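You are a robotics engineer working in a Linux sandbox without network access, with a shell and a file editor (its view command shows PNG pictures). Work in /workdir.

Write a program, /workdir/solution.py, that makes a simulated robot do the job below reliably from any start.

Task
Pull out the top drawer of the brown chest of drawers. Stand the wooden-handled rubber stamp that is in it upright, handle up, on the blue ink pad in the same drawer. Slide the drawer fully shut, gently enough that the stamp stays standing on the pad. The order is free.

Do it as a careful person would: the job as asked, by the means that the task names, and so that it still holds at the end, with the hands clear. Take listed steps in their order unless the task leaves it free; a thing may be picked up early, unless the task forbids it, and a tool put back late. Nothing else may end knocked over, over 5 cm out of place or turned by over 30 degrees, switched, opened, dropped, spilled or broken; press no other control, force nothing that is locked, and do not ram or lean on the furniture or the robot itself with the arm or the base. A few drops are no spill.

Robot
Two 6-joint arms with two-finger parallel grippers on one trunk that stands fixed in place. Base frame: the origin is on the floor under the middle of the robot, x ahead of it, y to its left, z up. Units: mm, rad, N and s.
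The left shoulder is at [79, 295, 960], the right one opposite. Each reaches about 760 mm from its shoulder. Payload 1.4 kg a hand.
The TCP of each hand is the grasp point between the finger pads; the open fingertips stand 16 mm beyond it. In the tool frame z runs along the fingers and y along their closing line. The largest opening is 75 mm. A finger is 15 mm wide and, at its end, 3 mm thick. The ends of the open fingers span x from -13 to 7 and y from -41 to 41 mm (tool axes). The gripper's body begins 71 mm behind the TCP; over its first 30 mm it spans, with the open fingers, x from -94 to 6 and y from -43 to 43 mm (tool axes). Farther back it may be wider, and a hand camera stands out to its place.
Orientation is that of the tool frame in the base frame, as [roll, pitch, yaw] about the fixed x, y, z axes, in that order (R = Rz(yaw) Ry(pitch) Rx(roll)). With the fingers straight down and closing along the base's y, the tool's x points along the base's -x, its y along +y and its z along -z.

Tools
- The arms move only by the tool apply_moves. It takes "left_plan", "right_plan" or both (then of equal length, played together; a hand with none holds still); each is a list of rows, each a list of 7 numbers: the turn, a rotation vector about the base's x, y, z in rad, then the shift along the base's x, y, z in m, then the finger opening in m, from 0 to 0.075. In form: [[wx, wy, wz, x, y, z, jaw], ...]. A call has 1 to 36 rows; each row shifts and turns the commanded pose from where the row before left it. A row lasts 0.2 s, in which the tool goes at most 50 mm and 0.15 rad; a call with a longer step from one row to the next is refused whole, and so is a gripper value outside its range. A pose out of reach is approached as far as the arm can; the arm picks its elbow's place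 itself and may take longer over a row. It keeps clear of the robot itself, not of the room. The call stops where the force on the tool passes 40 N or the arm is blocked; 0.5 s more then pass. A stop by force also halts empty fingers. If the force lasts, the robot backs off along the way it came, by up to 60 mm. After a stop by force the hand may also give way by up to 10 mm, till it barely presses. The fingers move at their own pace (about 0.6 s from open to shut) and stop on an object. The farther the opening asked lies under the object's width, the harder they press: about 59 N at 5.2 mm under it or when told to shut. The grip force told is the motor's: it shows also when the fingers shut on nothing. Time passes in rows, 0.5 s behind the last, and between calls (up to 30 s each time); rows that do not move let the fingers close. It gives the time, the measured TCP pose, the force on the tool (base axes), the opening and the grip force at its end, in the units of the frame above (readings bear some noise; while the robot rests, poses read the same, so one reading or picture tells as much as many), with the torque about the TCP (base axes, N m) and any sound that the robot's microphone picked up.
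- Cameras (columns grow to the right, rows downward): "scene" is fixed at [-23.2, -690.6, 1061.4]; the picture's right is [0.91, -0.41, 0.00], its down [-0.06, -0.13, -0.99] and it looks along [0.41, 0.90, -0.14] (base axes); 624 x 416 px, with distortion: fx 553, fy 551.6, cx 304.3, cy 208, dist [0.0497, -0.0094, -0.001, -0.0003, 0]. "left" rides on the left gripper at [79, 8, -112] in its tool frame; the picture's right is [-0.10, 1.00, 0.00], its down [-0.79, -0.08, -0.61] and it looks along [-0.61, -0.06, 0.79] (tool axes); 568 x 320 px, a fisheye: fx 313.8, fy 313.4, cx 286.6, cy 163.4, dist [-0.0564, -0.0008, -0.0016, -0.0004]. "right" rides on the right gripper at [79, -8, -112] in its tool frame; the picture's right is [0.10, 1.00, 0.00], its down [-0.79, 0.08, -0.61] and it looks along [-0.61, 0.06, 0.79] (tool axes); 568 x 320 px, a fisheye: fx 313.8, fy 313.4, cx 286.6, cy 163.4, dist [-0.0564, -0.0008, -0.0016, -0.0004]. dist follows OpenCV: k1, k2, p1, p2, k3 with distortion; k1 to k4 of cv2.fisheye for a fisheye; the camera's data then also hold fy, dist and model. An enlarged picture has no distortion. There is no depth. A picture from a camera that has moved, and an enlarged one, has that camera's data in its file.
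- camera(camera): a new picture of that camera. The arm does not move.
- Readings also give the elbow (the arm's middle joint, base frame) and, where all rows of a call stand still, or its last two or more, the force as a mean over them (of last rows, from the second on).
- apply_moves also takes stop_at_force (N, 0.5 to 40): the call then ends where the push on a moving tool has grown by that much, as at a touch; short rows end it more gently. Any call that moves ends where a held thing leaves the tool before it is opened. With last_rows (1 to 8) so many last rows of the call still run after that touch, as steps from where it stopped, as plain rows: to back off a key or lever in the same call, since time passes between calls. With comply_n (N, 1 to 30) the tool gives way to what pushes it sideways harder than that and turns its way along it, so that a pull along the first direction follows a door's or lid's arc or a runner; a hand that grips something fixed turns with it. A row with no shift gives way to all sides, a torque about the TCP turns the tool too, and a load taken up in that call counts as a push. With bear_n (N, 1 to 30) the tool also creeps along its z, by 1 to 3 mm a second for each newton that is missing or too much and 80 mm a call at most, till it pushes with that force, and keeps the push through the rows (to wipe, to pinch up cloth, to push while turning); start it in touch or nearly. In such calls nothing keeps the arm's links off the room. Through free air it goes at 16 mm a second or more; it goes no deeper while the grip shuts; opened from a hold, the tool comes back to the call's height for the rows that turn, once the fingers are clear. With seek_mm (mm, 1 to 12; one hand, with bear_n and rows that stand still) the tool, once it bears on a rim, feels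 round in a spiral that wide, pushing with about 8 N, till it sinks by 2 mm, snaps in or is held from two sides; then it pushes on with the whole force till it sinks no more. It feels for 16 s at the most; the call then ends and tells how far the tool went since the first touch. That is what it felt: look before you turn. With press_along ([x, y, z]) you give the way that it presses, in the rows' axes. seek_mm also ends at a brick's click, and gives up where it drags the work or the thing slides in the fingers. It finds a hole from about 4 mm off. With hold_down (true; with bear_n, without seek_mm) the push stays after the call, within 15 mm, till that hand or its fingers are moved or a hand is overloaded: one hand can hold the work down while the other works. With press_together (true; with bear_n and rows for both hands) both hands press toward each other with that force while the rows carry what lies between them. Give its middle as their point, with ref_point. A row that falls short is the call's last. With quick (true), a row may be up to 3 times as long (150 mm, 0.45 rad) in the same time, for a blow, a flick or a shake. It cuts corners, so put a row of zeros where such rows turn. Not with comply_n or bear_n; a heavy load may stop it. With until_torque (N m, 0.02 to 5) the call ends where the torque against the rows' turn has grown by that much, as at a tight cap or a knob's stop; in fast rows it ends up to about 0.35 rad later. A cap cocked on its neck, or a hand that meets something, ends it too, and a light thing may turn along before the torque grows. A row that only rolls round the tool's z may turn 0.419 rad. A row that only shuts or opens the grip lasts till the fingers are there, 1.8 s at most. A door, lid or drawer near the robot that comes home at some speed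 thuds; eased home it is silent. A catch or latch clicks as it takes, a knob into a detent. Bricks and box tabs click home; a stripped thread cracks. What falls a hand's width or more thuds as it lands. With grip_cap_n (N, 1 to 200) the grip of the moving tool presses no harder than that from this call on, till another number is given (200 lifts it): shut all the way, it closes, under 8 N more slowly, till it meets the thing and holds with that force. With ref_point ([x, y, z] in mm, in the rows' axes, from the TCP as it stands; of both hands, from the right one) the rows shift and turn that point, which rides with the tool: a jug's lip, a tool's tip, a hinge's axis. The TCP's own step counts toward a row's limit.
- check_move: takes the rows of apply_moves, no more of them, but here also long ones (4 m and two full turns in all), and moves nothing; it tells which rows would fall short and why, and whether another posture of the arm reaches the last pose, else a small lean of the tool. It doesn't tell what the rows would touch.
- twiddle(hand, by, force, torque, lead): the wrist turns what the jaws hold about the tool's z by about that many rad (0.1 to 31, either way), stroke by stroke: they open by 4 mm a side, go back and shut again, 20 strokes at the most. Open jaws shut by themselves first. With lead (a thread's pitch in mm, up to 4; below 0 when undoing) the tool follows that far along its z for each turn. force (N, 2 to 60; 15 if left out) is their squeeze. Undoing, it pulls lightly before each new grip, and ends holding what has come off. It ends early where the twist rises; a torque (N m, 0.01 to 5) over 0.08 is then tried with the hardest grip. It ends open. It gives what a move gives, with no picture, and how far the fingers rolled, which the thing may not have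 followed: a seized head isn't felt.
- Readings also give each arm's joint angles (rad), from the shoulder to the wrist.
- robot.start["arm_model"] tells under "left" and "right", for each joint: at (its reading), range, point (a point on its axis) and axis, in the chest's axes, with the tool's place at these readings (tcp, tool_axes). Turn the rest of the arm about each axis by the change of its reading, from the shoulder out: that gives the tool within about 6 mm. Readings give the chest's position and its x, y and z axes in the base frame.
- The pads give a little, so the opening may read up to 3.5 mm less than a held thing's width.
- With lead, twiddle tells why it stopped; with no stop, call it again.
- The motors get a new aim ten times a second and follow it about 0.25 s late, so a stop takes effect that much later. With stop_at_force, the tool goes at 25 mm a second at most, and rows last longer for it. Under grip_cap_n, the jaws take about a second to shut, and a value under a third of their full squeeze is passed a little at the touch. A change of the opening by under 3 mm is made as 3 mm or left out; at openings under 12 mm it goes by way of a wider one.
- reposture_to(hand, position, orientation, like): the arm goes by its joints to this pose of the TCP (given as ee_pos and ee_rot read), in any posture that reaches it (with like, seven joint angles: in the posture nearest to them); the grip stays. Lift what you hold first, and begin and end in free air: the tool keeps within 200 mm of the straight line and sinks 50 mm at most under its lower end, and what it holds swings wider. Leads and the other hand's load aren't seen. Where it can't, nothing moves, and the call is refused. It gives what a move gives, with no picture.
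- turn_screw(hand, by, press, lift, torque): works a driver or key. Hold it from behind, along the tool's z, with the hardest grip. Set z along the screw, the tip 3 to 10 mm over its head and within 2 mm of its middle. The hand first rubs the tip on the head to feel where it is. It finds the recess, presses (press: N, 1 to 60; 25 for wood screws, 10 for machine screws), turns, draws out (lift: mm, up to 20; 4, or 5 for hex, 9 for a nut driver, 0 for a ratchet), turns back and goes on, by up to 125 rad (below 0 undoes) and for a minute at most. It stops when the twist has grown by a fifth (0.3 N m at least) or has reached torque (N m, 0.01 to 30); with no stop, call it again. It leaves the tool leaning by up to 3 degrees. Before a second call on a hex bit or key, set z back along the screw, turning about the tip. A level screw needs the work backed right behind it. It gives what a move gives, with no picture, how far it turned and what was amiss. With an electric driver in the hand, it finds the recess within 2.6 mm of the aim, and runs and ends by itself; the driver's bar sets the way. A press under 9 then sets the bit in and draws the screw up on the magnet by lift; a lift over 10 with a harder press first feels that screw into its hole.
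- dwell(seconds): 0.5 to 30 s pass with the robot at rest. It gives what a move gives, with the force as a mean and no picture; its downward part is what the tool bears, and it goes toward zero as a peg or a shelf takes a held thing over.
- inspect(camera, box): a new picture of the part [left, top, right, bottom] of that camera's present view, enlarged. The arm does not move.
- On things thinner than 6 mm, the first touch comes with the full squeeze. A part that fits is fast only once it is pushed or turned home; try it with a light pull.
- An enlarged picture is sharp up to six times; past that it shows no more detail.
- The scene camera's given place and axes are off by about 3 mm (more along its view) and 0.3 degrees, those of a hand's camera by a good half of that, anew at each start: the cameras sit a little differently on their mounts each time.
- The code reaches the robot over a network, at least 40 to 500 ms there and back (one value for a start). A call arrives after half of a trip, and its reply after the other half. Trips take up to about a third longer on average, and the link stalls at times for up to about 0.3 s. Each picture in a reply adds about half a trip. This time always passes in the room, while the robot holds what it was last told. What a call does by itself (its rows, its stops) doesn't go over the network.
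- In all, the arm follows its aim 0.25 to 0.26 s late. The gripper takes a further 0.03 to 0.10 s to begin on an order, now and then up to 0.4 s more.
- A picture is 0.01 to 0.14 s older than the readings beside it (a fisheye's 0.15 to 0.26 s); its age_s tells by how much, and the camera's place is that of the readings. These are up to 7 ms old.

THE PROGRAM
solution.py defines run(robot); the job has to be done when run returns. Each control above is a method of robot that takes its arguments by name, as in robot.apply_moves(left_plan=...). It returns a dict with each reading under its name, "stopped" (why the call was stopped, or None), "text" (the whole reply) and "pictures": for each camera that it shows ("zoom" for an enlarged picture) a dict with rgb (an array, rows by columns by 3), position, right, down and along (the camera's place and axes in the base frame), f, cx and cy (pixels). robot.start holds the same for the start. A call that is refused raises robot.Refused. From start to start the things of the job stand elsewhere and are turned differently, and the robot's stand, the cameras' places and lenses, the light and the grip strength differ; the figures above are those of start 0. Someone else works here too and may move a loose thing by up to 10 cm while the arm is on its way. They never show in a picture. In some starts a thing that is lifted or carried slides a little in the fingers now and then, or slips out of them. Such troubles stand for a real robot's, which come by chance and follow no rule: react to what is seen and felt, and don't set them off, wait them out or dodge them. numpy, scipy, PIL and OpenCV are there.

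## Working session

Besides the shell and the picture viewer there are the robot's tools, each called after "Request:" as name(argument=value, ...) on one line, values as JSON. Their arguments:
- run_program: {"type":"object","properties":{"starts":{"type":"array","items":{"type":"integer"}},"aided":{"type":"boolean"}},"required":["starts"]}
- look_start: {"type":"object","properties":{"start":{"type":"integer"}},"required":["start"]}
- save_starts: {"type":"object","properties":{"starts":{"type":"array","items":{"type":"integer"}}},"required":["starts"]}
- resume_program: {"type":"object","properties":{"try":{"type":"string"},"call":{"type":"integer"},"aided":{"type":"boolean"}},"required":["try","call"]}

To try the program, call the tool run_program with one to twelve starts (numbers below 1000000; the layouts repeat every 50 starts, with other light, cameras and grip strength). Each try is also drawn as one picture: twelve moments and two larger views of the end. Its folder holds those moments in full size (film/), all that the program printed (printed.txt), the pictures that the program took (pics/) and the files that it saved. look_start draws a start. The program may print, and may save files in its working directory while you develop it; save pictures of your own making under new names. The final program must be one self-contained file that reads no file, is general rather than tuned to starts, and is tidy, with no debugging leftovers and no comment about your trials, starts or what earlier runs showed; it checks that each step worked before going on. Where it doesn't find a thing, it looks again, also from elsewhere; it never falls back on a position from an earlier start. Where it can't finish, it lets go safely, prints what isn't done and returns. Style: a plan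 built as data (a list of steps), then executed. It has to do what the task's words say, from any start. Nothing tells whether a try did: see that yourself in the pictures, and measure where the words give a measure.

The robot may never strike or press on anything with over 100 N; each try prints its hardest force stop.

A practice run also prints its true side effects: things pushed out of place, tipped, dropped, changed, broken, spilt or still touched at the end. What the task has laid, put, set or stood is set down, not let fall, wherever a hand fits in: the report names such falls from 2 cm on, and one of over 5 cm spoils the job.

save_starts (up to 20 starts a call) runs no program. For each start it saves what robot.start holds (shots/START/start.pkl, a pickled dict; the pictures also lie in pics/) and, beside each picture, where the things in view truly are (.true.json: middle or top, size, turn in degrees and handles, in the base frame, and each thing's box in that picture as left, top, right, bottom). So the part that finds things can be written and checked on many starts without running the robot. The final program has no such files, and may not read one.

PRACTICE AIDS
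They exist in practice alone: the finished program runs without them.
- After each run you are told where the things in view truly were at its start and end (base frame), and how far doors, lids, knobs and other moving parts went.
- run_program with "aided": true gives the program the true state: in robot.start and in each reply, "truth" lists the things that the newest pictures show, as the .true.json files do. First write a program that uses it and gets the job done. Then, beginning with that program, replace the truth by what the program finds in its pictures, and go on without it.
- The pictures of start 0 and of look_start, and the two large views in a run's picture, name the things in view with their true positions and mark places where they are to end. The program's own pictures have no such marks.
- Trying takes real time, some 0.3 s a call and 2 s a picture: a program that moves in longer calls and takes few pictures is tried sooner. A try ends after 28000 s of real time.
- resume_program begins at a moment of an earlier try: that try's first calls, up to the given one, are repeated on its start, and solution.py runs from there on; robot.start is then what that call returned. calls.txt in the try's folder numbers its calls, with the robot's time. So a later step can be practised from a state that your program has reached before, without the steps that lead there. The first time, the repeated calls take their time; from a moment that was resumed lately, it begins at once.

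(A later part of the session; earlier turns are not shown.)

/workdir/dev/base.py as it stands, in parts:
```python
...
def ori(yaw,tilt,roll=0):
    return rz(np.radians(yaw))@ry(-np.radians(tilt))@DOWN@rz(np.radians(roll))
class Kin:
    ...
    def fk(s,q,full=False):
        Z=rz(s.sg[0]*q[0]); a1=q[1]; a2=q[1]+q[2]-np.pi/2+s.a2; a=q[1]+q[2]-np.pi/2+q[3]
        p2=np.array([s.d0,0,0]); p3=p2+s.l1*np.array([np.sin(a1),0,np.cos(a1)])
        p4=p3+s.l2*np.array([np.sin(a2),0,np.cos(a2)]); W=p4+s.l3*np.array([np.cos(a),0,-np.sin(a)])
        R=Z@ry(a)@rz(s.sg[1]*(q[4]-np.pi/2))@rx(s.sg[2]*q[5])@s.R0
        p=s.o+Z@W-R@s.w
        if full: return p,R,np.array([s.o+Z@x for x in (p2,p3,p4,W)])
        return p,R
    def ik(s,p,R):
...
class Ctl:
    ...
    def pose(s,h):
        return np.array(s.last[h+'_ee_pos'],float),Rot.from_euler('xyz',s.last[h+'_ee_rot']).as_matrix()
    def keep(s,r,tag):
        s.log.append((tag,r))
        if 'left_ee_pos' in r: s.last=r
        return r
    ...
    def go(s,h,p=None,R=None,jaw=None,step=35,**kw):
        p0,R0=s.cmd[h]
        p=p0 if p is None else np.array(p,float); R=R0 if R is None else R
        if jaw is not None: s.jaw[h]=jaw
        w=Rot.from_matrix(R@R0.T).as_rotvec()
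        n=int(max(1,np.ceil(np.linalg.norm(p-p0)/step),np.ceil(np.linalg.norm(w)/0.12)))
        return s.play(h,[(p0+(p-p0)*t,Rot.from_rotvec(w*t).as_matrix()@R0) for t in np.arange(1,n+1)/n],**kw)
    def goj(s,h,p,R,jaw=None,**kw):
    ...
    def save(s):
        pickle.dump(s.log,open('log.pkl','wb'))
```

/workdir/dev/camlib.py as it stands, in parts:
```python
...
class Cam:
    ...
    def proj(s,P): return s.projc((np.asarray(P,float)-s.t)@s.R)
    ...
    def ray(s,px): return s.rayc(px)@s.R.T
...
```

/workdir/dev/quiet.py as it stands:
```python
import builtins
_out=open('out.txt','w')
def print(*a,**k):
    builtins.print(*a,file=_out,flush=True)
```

View /workdir/pics/m.png

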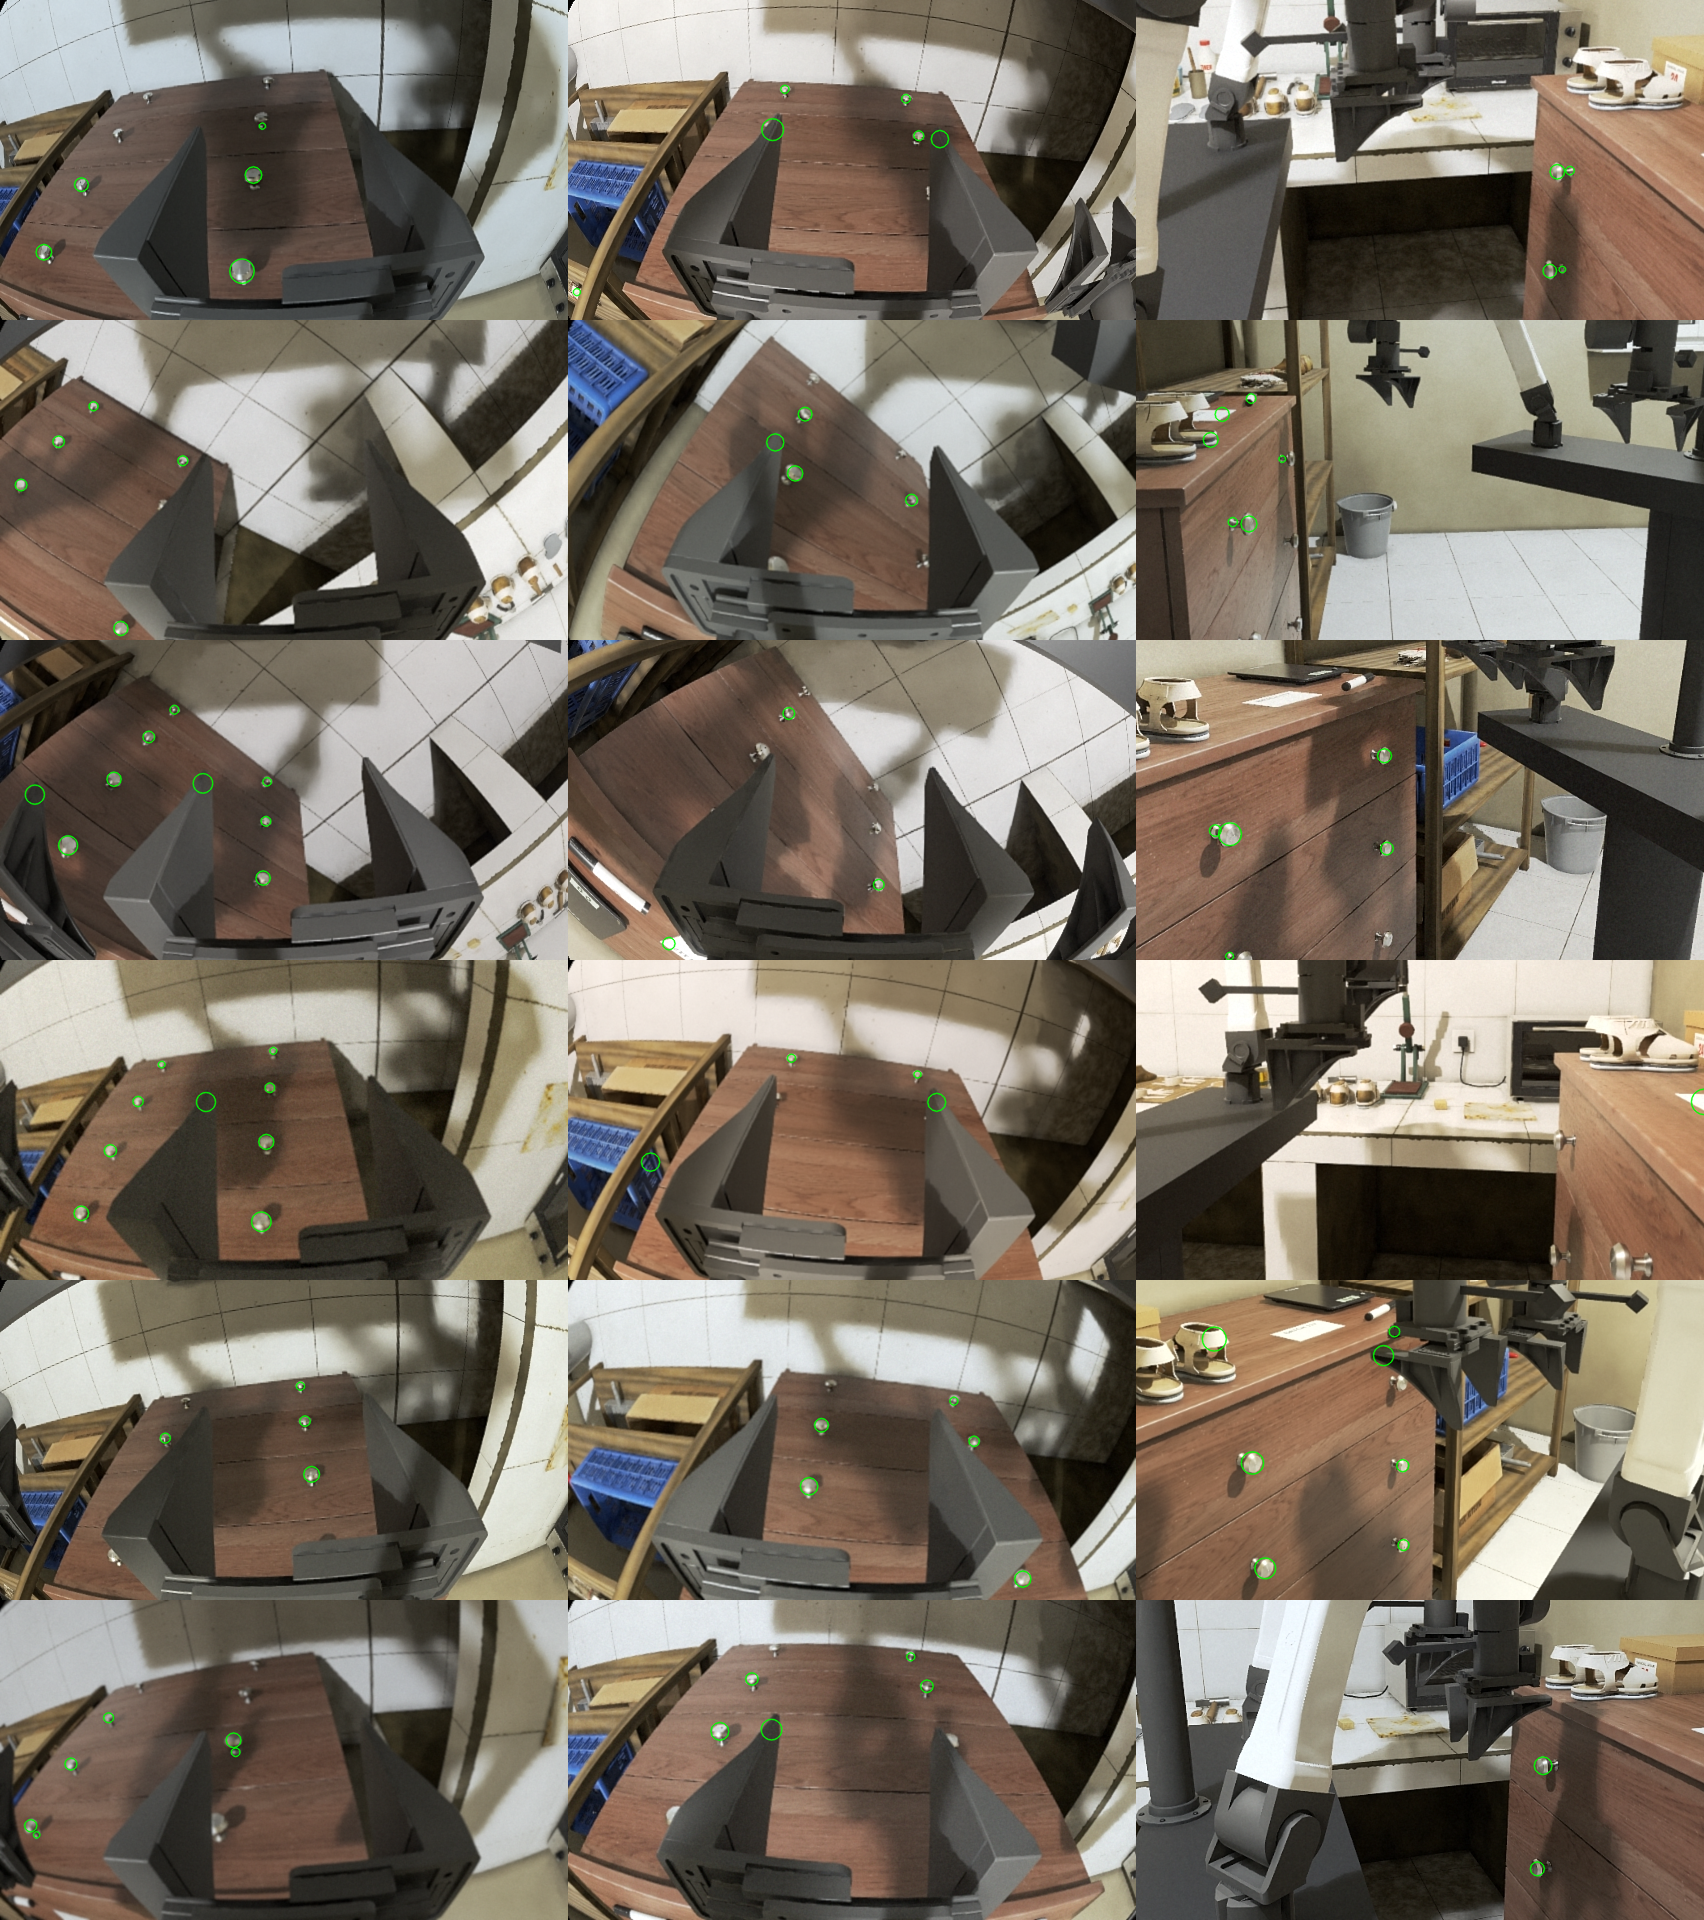

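```bash
cd /workdir; cat > dev/knob.py <<'E'
from camlib import *
def knob_blobs(rgb):
    logs=np.log(rgb.astype('f4')+6)
    red=logs[...,0]-logs[...,1]; blue=logs[...,2]
    H,W=red.shape; found=[]
    for r in (3.5,4.5,6,8,10.5,14,18):
        disc=np.zeros((2*int(r)+3,)*2,'f4'); yy,xx=np.indices(disc.shape)-(int(r)+1)
        disc=np.clip(r+.5-np.hypot(xx,yy),0,1).astype('f4'); disc/=disc.sum()
        def ring(img):
            soft=cv2.GaussianBlur(img,(0,0),0.3*r)
            return np.sort([cv2.warpAffine(soft,np.array([[1,0,1.7*r*np.cos(a)],[0,1,1.7*r*np.sin(a)]]),(W,H),borderMode=cv2.BORDER_REPLICATE) for a in np.arange(12)*np.pi/6],0)
        wood=ring(red)[2]; pale=wood-cv2.filter2D(red,-1,disc)
        bright=cv2.filter2D(blue,-1,disc)-ring(blue)[8]
        score=np.where((wood>0.1)&(pale>0.04)&(bright>0.1),pale+0.25*bright,0).astype('f4')
        peak=(score==cv2.dilate(score,np.ones((5,5))))&(score>0.12)
        found+=[(score[y,x]*r**0.25,x,y,r) for y,x in zip(*np.nonzero(peak))]
    out=[]
    for s,x,y,r in sorted(found,reverse=True):
        if all(np.hypot(x-a,y-b)>1.5*(r+c) for a,b,c in out): out.append((x,y,r))
    return out,None
E
cat > dev/t6.py <<'E'
from knob import *
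from base import *
from scipy.optimize import least_squares
import pickle,glob,json
def chest(truth):
    t=[x for x in truth if x['name']=='top chest drawer'][0]
    H=np.array(t['handles']); v=H[0]-H[1]; v/=np.linalg.norm(v); u=np.array([v[1],-v[0],0]); O=H.mean(0)+t['now']*u; O[2]=0
    return O,np.array([u,v,[0,0,1]]).T
items=[]
for i in range(30):
    s=pickle.load(open(f'../shots/{i}/start.pkl','rb'))
    O,R=chest([x for c in ['scene','left','right'] for x in json.load(open(f'../shots/{i}/pics/000_{c}.true.json'))['things']])
    for c in ['left','right','scene']: items.append((i,c,'start',s['pictures'][c],s,O,R))
for f in sorted(glob.glob('../runs/00[78]*/log.pkl')):
    L=pickle.load(open(f,'rb')); O,R=chest(L[0][1]['truth']); i=int(f.split('start')[1].split('/')[0]); last=None
    for tag,r in L:
        if 'left_ee_pos' in r: last=r
        if tag=='survey' and r.get('pictures'):
            for c in r['pictures']: items.append((i,c,tag,r['pictures'][c],last,O,R))
data=[(i,c,tag,Cam(p),s,O,R,np.array(knob_blobs(p['rgb'])[0]).reshape(-1,3)) for i,c,tag,p,s,O,R in items]
pickle.dump(data,open('knobdata.pkl','wb'))
E
cat > dev/t7.py <<'E'
from knob import *
from base import *
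from scipy.optimize import least_squares
data=pickle.load(open('knobdata.pkl','rb'))
Z=np.array([831,636,441,246.])
def model(Z,O,R): return np.array([[0,v,z] for z in Z for v in(201,-201)])@R.T+O
ms=[]
for i,c,tag,cam,s,O,R,B in data:
    if len(B)<3 or c=='scene': continue
    d=cam.ray(B[:,:2].astype(float)); e=model(Z,O,R)-cam.t; e/=np.linalg.norm(e,axis=1)[:,None]
    best=[]
    for a in range(len(d)):
        for b in range(8):
            if d[a]@e[b]<np.cos(.15): continue
            Q=Rot.from_rotvec(np.cross(d[a],e[b]))
            for it in range(2):
                A=np.arccos(np.clip(Q.apply(d)@e.T,-1,1)); m=[(k,A[k].argmin()) for k in range(len(d)) if A[k].min()<(.06,.03)[it]]
                if len(m)>1: Q=Rot.align_vectors(e[[x[1] for x in m]],d[[x[0] for x in m]])[0]
            if len(m)>len(best): best=m
    if len(best)>=4: ms.append((i,c,tag,cam,s,O,R,d[[x[0] for x in best]],[x[1] for x in best],len(B)))
def fit(Z,m):
    i,c,tag,cam,s,O,R,d,k,n=m
    def f(x):
        e=model(Z,O,R)[k]-cam.t-x[3:]; e/=np.linalg.norm(e,axis=1)[:,None]
        return np.r_[(Rot.from_rotvec(x[:3]).apply(d)-e).ravel()/0.003,x[3:]/10]
    return least_squares(f,np.zeros(6),x_scale=[.01]*3+[5]*3)
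r=least_squares(lambda z:np.concatenate([fit(np.r_[831,z],m).fun for m in ms]),Z[1:],diff_step=1e-3,max_nfev=6); Z=np.r_[831,r.x]; print(Z)
rows=[]
for m in sorted(ms,key=lambda m:(m[0],m[1])):
    i,c,tag,cam,s,O,R,d,k,n=m; r=fit(Z,m); x=r.x
    p=np.array(s[c+'_ee_pos']); Q=Rot.from_rotvec(x[:3]); dt=cam.t+x[3:]+Q.apply(p-cam.t)-p
    rows.append((i,c,tag,x,dt,s[c+'_joint angles']))
    if i<12: print(i,c,tag,len(k),n,'rot',np.degrees(x[:3]).round(1),'cam',x[3:].round(0),'tcp',dt.round(0),'rms',np.sqrt(np.mean(r.fun**2)).round(2))
for c in('left','right'):
  for tag in('start','survey'):
    X=np.array([np.r_[np.degrees(r[3][:3]),r[3][3:],r[4]] for r in rows if r[1]==c and r[2]==tag]); print(c,tag,len(X),X.mean(0).round(1),X.std(0).round(1))
E
cd dev; python3 t6.py; python3 t7.py
```

```text
[831.   632.32 419.06 191.44]
0 left start 6 9 rot [ 0.7 -1.8 -5.3] cam [-3. -1.  1.] tcp [-0. -7.  4.] rms 0.44
0 right start 4 12 rot [-1.1 -1.3  4.1] cam [ 1. -4. -5.] tcp [ 3. -0. -3.] rms 0.62
1 left start 6 7 rot [-0.3 -0.4  1. ] cam [ 1.  3. -5.] tcp [ 2.  4. -4.] rms 0.47
1 left survey 6 11 rot [-0.2  0.1  0.8] cam [-2.  1. -2.] tcp [-2.  3. -2.] rms 0.75
1 right survey 5 9 rot [ 0.6 -0.5 -0.3] cam [ 1. -4.  1.] tcp [ 2. -4.  3.] rms 0.55
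2 left start 7 11 rot [ 0.9 -2.5  1.5] cam [-8. -4. -3.] tcp [-3.  0.  0.] rms 0.42
2 left survey 6 12 rot [ 0.7 -1.1  3.3] cam [-15. -13.  12.] tcp [-12.  -5.  14.] rms 1.39
2 right survey 6 14 rot [-2.   1.5  1.5] cam [-1. -4. -3.] tcp [-4. -3. -7.] rms 0.38
3 left start 5 5 rot [0.5 1.7 0.8] cam [-1. -2.  1.] tcp [-4. -0. -1.] rms 0.25
4 left start 5 5 rot [-0.3 -0.6 -1.9] cam [ 1. -0. -5.] tcp [ 2. -4. -4.] rms 0.34
4 right start 4 6 rot [ 1.1 -5.  -3.5] cam [-18.   2. -15.] tcp [-9. -1. -7.] rms 1.46
5 left start 7 8 rot [2.3 2.7 4.7] cam [ 8. -3.  8.] tcp [3. 7. 4.] rms 0.48
5 left survey 7 13 rot [-1.9  3.7  3.5] cam [-3.  0. -1.] tcp [-5.  5. -7.] rms 0.34
6 left start 6 7 rot [ 2.  -1.5 -1.8] cam [-3.  0. -7.] tcp [-0.  1. -5.] rms 0.44
6 left survey 6 10 rot [ 2.5 -0.9 -0.9] cam [-1.  1. -1.] tcp [-1.  2. -1.] rms 0.45
6 right survey 5 9 rot [ 0.3 -2.2 -2.8] cam [-4.  8. -2.] tcp [0. 2. 3.] rms 0.54
7 left start 4 7 rot [-0.4  0.2 -0.1] cam [-1.  2. -1.] tcp [-2.  1. -1.] rms 0.31
7 left survey 6 8 rot [0.5 0.4 0.1] cam [-7.  2. -4.] tcp [-7.  2. -5.] rms 0.47
7 right start 4 6 rot [ 1.  -1.9  3.7] cam [ 11. -19. -30.] tcp [ 13. -11. -27.] rms 1.52
7 right survey 5 10 rot [-1.4 -2.6  2.4] cam [-1. -2. -1.] tcp [-0.  2.  4.] rms 0.62
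8 left start 5 15 rot [ 0.2 -2.5  2.7] cam [ 0. -5. -7.] tcp [ 5. -0. -3.] rms 0.39
9 left start 8 12 rot [ 0.1 -1.7  0.7] cam [-6. -4. -3.] tcp [-2. -3. -1.] rms 0.4
9 left survey 6 14 rot [0.2 0.3 1.7] cam [ -6. -11.  16.] tcp [-5. -7. 15.] rms 1.29
9 right survey 6 15 rot [-0.7 -0.8  3.4] cam [ -1. -12. -12.] tcp [ -3.  -6. -11.] rms 0.73
10 left start 7 8 rot [-2.4 -4.6  5.1] cam [-10. -14.  -7.] tcp [ -1. -12.  -1.] rms 0.52
10 left survey 5 12 rot [-3.5 -5.2  3.8] cam [-12.  -8.  -7.] tcp [-5. -3.  6.] rms 0.49
10 right survey 4 6 rot [-1.3  3.  -1.1] cam [11.  1.  5.] tcp [ 8. -3. -1.] rms 1.11
11 left start 6 11 rot [ 1.1 -0.8  2.3] cam [-5. -5.  2.] tcp [-3.  0.  3.] rms 0.34
11 left survey 7 19 rot [-0.   0.7  3.2] cam [-16.  -9.  12.] tcp [-15.  -3.  11.] rms 1.34
11 right survey 5 11 rot [-2.   0.6  3.1] cam [ 2. -9. -7.] tcp [-1. -6. -9.] rms 0.57
left start 30 [ 0.1 -1.1  0.7 -2.5 -2.4 -2.  -0.4 -1.3 -0.4] [1.4 1.9 2.3 4.3 4.3 4.6 2.9 4.1 3. ]
left survey 14 [ 0.  -0.9  1.1 -6.3 -2.1  1.4 -4.8  0.2  3.2] [1.7 2.5 1.8 5.4 5.6 6.7 4.1 4.  7. ]
right start 10 [-0.2 -0.9  0.8  3.5 -5.1 -6.   5.  -4.4 -4.7] [ 1.7  1.9  2.4  9.5  5.6 10.8  7.3  5.   9.5]
right survey 12 [-0.3  0.2  0.1  1.6 -1.5 -1.9  1.1 -1.6 -2.4] [1.4 1.9 2.4 4.  5.2 4.1 4.1 2.9 5.5]/workdir/dev/t7.py:18: UserWarning: Optimal rotation is not uniquely or poorly defined for the given sets of vectors.
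  if len(m)>1: Q=Rot.align_vectors(e[[x[1] for x in m]],d[[x[0] for x in m]])[0]
```

```bash
cd /workdir; cat > dev/t8.py <<'E'
from base import *
import re,glob
X=[];Y=[]
for f in sorted(glob.glob('../runs/00[789]*/log.pkl')):
    L=pickle.load(open(f,'rb')); K={h:Kin(L[0][1],h) for h in('left','right')}
    byclock={r['clock']:r for t,r in L if 'left_ee_pos' in r}
    for line in open(f.replace('log.pkl','out.txt')):
        m=re.match(r'(\w*) (left|right) t ([\d.]+) cmd \[(.*?)\] err \[(.*?)\] rot \[(.*?)\].*stop None \[\]',line)
        if not m or not m[1].startswith('pull'): continue
        h=m[2]; r=byclock[float(m[3])]; p=np.array(m[4].split(),float); M=Rot.from_euler('xyz',r[h+'_ee_rot']).as_matrix()
        R=Rot.from_rotvec(-np.radians(np.array(m[6].split(),float))).as_matrix()@M
        qc,_=K[h].ik(p,R); q=np.array(r[h+'_joint angles'])[[0,1,3,4,5,6]]
        J=[]
        for j in range(6):
            a,A=K[h].fk(q); b,B=K[h].fk(q+1e-5*np.eye(6)[j]); J.append(np.r_[(b-a)/1e-2,Rot.from_matrix(B@A.T).as_rotvec()/1e-5])
        X.append(q-qc); Y.append(np.array(J)@np.r_[r[h+'_force'],r[h+'_torque']])
X=np.array(X);Y=np.array(Y)
for j in range(6):
    k=X[:,j]@Y[:,j]/(X[:,j]@X[:,j]); print(j,k,np.std(Y[:,j]-k*X[:,j]),np.std(Y[:,j]))
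E
cd dev; python3 t8.py; cd ..; cat > dev/e7.py <<'E'
CAM={'left':np.array([79,8,-112.]),'right':np.array([79,-8,-112.])}
PARK=np.array([0,-0.6,1.9,1.35,np.pi/2,0])
def run(robot):
    c=Ctl(robot)
    def zoom(h,p,half,tag):
        r=c.cam(h,tag); cam=Cam(r['pictures'][h]); x,y=cam.proj(p); print(x,y)
        box=[int(x-half*1.3),int(y-half),int(x+half*1.3),int(y+half)]
        box=[max(0,box[0]),max(0,box[1]),min(568,box[2]),min(320,box[3])]
        r=robot.inspect(camera=h,box=box); r['pose']=c.pose(h); c.keep(r,tag); return r
    try:
        h='left'
        st=np.array([542.,80,808]); pad=np.array([572.,212,777])
        c.goj(h,[500,160,1000],ori(90,-30),tag='v'); zoom(h,pad,80,'pad')
        # the stamp from its broad side and its narrow side
        c.goj(h,[520,80,980],ori(-101,0),tag='v')
        c.go(h,[535,90,900],ori(-101,0),tag='v'); zoom(h,st,70,'stamp')
        c.go(h,[542,80,833],ori(-101,0),tag='v',step=15); zoom(h,st,90,'at')
        c.go(h,jaw=0,tag='grip',grip_cap_n=25); zoom(h,st,90,'grip')
        c.go(h,[542,80,880],tag='lift',step=10); zoom(h,st+[0,0,47],90,'lift')
        c.go(h,[500,80,990],tag='lift',step=20)
        c.goj(h,[450,80,1000],ori(-10,0),tag='lift')
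        sc=Cam(c.cam('scene')['pictures']['scene']); x,y=sc.proj([450,80,980]); 
        r=robot.inspect(camera='scene',box=[int(x-60),int(y-45),int(x+60),int(y+45)]); r['pose']=c.pose(h); c.keep(r,'side'); print(r.get('truth'))
        c.goj(h,[450,80,1000],ori(-100,0),tag='lift')
        r=robot.inspect(camera='scene',box=[int(x-60),int(y-45),int(x+60),int(y+45)]); r['pose']=c.pose(h); c.keep(r,'side'); print(r.get('truth'))
    finally: c.save()
E
cat dev/quiet.py dev/base.py dev/camlib.py dev/e7.py > solution.py; cat runs/008_start12/calls.txt | tail -8;  grep -c . runs/008_start12/out.txt; tail -5 runs/008_start12/out.txt | cut -c1-150
```

```text
0 69.87088743930931 0.372881338975251 2.308045548885513
1 -0.7792706251594873 0.7324215913087241 0.7287036905021936
2 117.68162618881249 0.6596483388294035 0.5757826473703632
3 17.367933773534773 0.45541573794756024 0.470720329922393
4 9.339981637573228 0.169841819021621 0.40459560743919026
5 7.393105415821502 0.10528002924742744 0.20468693289981582
13 21.8 s apply_moves
14 23.1 s apply_moves
15 24.4 s apply_moves
16 24.8 s camera
17 26.2 s apply_moves
18 27.9 s apply_moves
19 30.1 s apply_moves
20 31.2 s apply_moves
15
open left t 24.4 cmd [418.3 197.5 833.5] err [-1.4  1.5 -3.4] rot [-0.85  0.1  -0.21] F [0.8, 1.1, -3.8] w 70.3 0.1 stop None []
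back left t 26.2 cmd [413.3 197.5 893.5] err [-3.   2.  -4.3] rot [-0.4   0.51 -0.31] F [1.0, 1.4, -3.5] w 70.3 0.0 stop None []
up left t 27.9 cmd [ 403.3  197.5 1003.5] err [-1.7 -0.7  0.4] rot [ 0.14 -0.61 -0.29] F [-3.4, 0.3, -2.6] w 74.9 0.0 stop None []
park left t 30.1 cmd [ 225.6   299.93 1068.75] err [ 1.8  -0.63 -0.15] rot [0.18 0.15 0.47] F [-0.5, -2.4, -3.1] w 74.9 0.1 stop None []
park right t 31.2 cmd [ 225.58 -300.06 1068.66] err [-1.68  1.76 -1.26] rot [-0.08  0.15  0.45] F [-0.3, 0.4, -2.7] w 74.9 0.1 stop None []
```

Request:
resume_program(try="008_start12", call=20, aided=true)

```text
start 12: the program crashed; ended at 36 s after 3 calls; force stops 0; side effects: none; picture: runs/010_start12/film.png
truly, at the start (base frame, mm): top chest drawer middle [805.0, 0.0, 810.0], slid to 0.0 (shut 0.0, open 343.0); heel strap middle [700.0, 280.0, 1015.0], turned to 0.0 degrees (shut 0.0, open 150.0); heel strap middle [700.0, 190.0, 1015.0], turned to 0.0 degrees (shut 0.0, open 150.0); right finished sandal middle [751.0, 279.0, 991.0], turned 0.0 degrees
truly, at the end (base frame, mm): top chest drawer middle [591.0, 0.0, 810.0], slid to 213.8 (shut 0.0, open 343.0); size stamp middle [542.0, 80.0, 808.0], turned 169.0 degrees; ink pad middle [572.0, 212.0, 777.0], turned 1.0 degrees; heel strap middle [700.0, 190.0, 1015.0], turned to 0.0 degrees (shut 0.0, open 150.0); heel strap middle [700.0, 280.0, 1015.0], turned to 0.0 degrees (shut 0.0, open 150.0); left finished sandal middle [751.0, 191.0, 991.0], turned 0.0 degrees; right finished sandal middle [751.0, 279.0, 991.0], turned 0.0 degrees; index card middle [770.0, -80.0, 951.0], turned -90.0 degrees; tape measure middle [565.0, -149.0, 803.0], turned -70.0 degrees
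truly, parts that move: top chest drawer slides from 0 (shut) to 343 (open) mm: 0 at the start, 0 to 213.8 on the way, 213.8 at the end; heel strap turns from 0 (shut) to 150 (open) degrees: 0 at the start, 0 to 0 on the way, 0 at the end; heel strap turns from 0 (shut) to 150 (open) degrees: 0 at the start, 0 to 0 on the way, 0 at the end; second chest drawer slides from 0 (shut) to 343 (open) mm: 0 at the start, 0 to 0 on the way, 0 at the end
Traceback (most recent call last):
  File "solution.py", line 146, in run
    c.goj(h,[520,80,980],ori(-101,0),tag='v')
    ~~~~~^^^^^^^^^^^^^^^^^^^^^^^^^^^^^^^^^^^^
  File "solution.py", line 89, in goj
    assert m>0,(m,q1)
           ^^^
AssertionError: (-1.0, None)
```

```bash
cd /workdir; python3 - <<'E'
s=open('dev/e7.py').read()
s=s.replace("""        c.goj(h,[520,80,980],ori(-101,0),tag='v')
        c.go(h,[535,90,900],ori(-101,0),tag='v'); zoom(h,st,70,'stamp')
        c.go(h,[542,80,833],ori(-101,0)""","""        c.goj(h,[500,100,990],ori(-80,15),tag='v')
        c.go(h,[535,100,900],ori(-80,15),tag='v'); zoom(h,st,70,'stamp')
        c.go(h,[542,80,833],ori(-80,15)""").replace("ori(-10,0)","ori(-10,15)").replace("ori(-100,0)","ori(-100,15)")
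open('dev/e7.py','w').write(s)
E
cat dev/quiet.py dev/base.py dev/camlib.py dev/e7.py > solution.py
```

```text
(no output)
```

Request:
resume_program(try="008_start12", call=20, aided=true)

```text
start 12: the program crashed; ended at 36 s after 3 calls; force stops 0; side effects: none; picture: runs/011_start12/film.png
truly, at the start (base frame, mm): top chest drawer middle [805.0, 0.0, 810.0], slid to 0.0 (shut 0.0, open 343.0); heel strap middle [700.0, 280.0, 1015.0], turned to 0.0 degrees (shut 0.0, open 150.0); heel strap middle [700.0, 190.0, 1015.0], turned to 0.0 degrees (shut 0.0, open 150.0); right finished sandal middle [751.0, 279.0, 991.0], turned 0.0 degrees
truly, at the end (base frame, mm): top chest drawer middle [591.0, 0.0, 810.0], slid to 213.8 (shut 0.0, open 343.0); size stamp middle [542.0, 80.0, 808.0], turned 169.0 degrees; ink pad middle [572.0, 212.0, 777.0], turned 1.0 degrees; heel strap middle [700.0, 190.0, 1015.0], turned to 0.0 degrees (shut 0.0, open 150.0); heel strap middle [700.0, 280.0, 1015.0], turned to 0.0 degrees (shut 0.0, open 150.0); left finished sandal middle [751.0, 191.0, 991.0], turned 0.0 degrees; right finished sandal middle [751.0, 279.0, 991.0], turned 0.0 degrees; index card middle [770.0, -80.0, 951.0], turned -90.0 degrees; tape measure middle [565.0, -149.0, 803.0], turned -70.0 degrees
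truly, parts that move: top chest drawer slides from 0 (shut) to 343 (open) mm: 0 at the start, 0 to 213.8 on the way, 213.8 at the end; heel strap turns from 0 (shut) to 150 (open) degrees: 0 at the start, 0 to 0 on the way, 0 at the end; heel strap turns from 0 (shut) to 150 (open) degrees: 0 at the start, 0 to 0 on the way, 0 at the end
Traceback (most recent call last):
  File "solution.py", line 146, in run
    c.goj(h,[500,100,990],ori(-80,15),tag='v')
    ~~~~~^^^^^^^^^^^^^^^^^^^^^^^^^^^^^^^^^^^^^
  File "solution.py", line 89, in goj
    assert m>0,(m,q1)
           ^^^
AssertionError: (-1.0, None)
```

```bash
cd /workdir/dev; cat > t9.py <<'E'
from camlib import *
import pickle,json
np.set_printoptions(precision=0,suppress=True)
S={i:pickle.load(open(f'../shots/{i}/start.pkl','rb')) for i in range(30)}
C={i:Cam(S[i]['pictures']['scene']) for i in S}
def chest(i):
    t=[x for c in ['scene','left','right'] for x in json.load(open(f'../shots/{i}/pics/000_{c}.true.json'))['things'] if x['name']=='top chest drawer'][0]
    H=np.array(t['handles']); v=H[0]-H[1]; v/=np.linalg.norm(v); u=np.array([v[1],-v[0],0]); O=H.mean(0); O[2]=0
    return O,np.array([u,v,[0,0,1]]).T
def inchest(i):
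    import copy; c=copy.copy(C[i]); O,R=chest(i); c.t=R.T@(c.t-O); c.R=R.T@c.R; return c
# shelf post: vertical line, intersect rays in plan
def plan(obs):
    A=np.zeros((2,2)); b=np.zeros(2)
    for c,px in obs:
        d=c.ray(px)[:2]; d/=np.linalg.norm(d); M=np.eye(2)-np.outer(d,d); A+=M; b+=M@c.t[:2]
    return np.linalg.solve(A,b)
print('post',plan([(inchest(3),(152,100)),(inchest(4),(181,100)),(inchest(5),(324,100)),(inchest(7),(122,100)),(inchest(2),(520,200))]))
print('mast',plan([(C[0],(22,250)),(C[3],(492,200)),(C[5],(585,150)),(C[7],(466,200))]))
E
python3 t9.py
```

```text
post [  39. -493.]
mast [-54. -26.]
```

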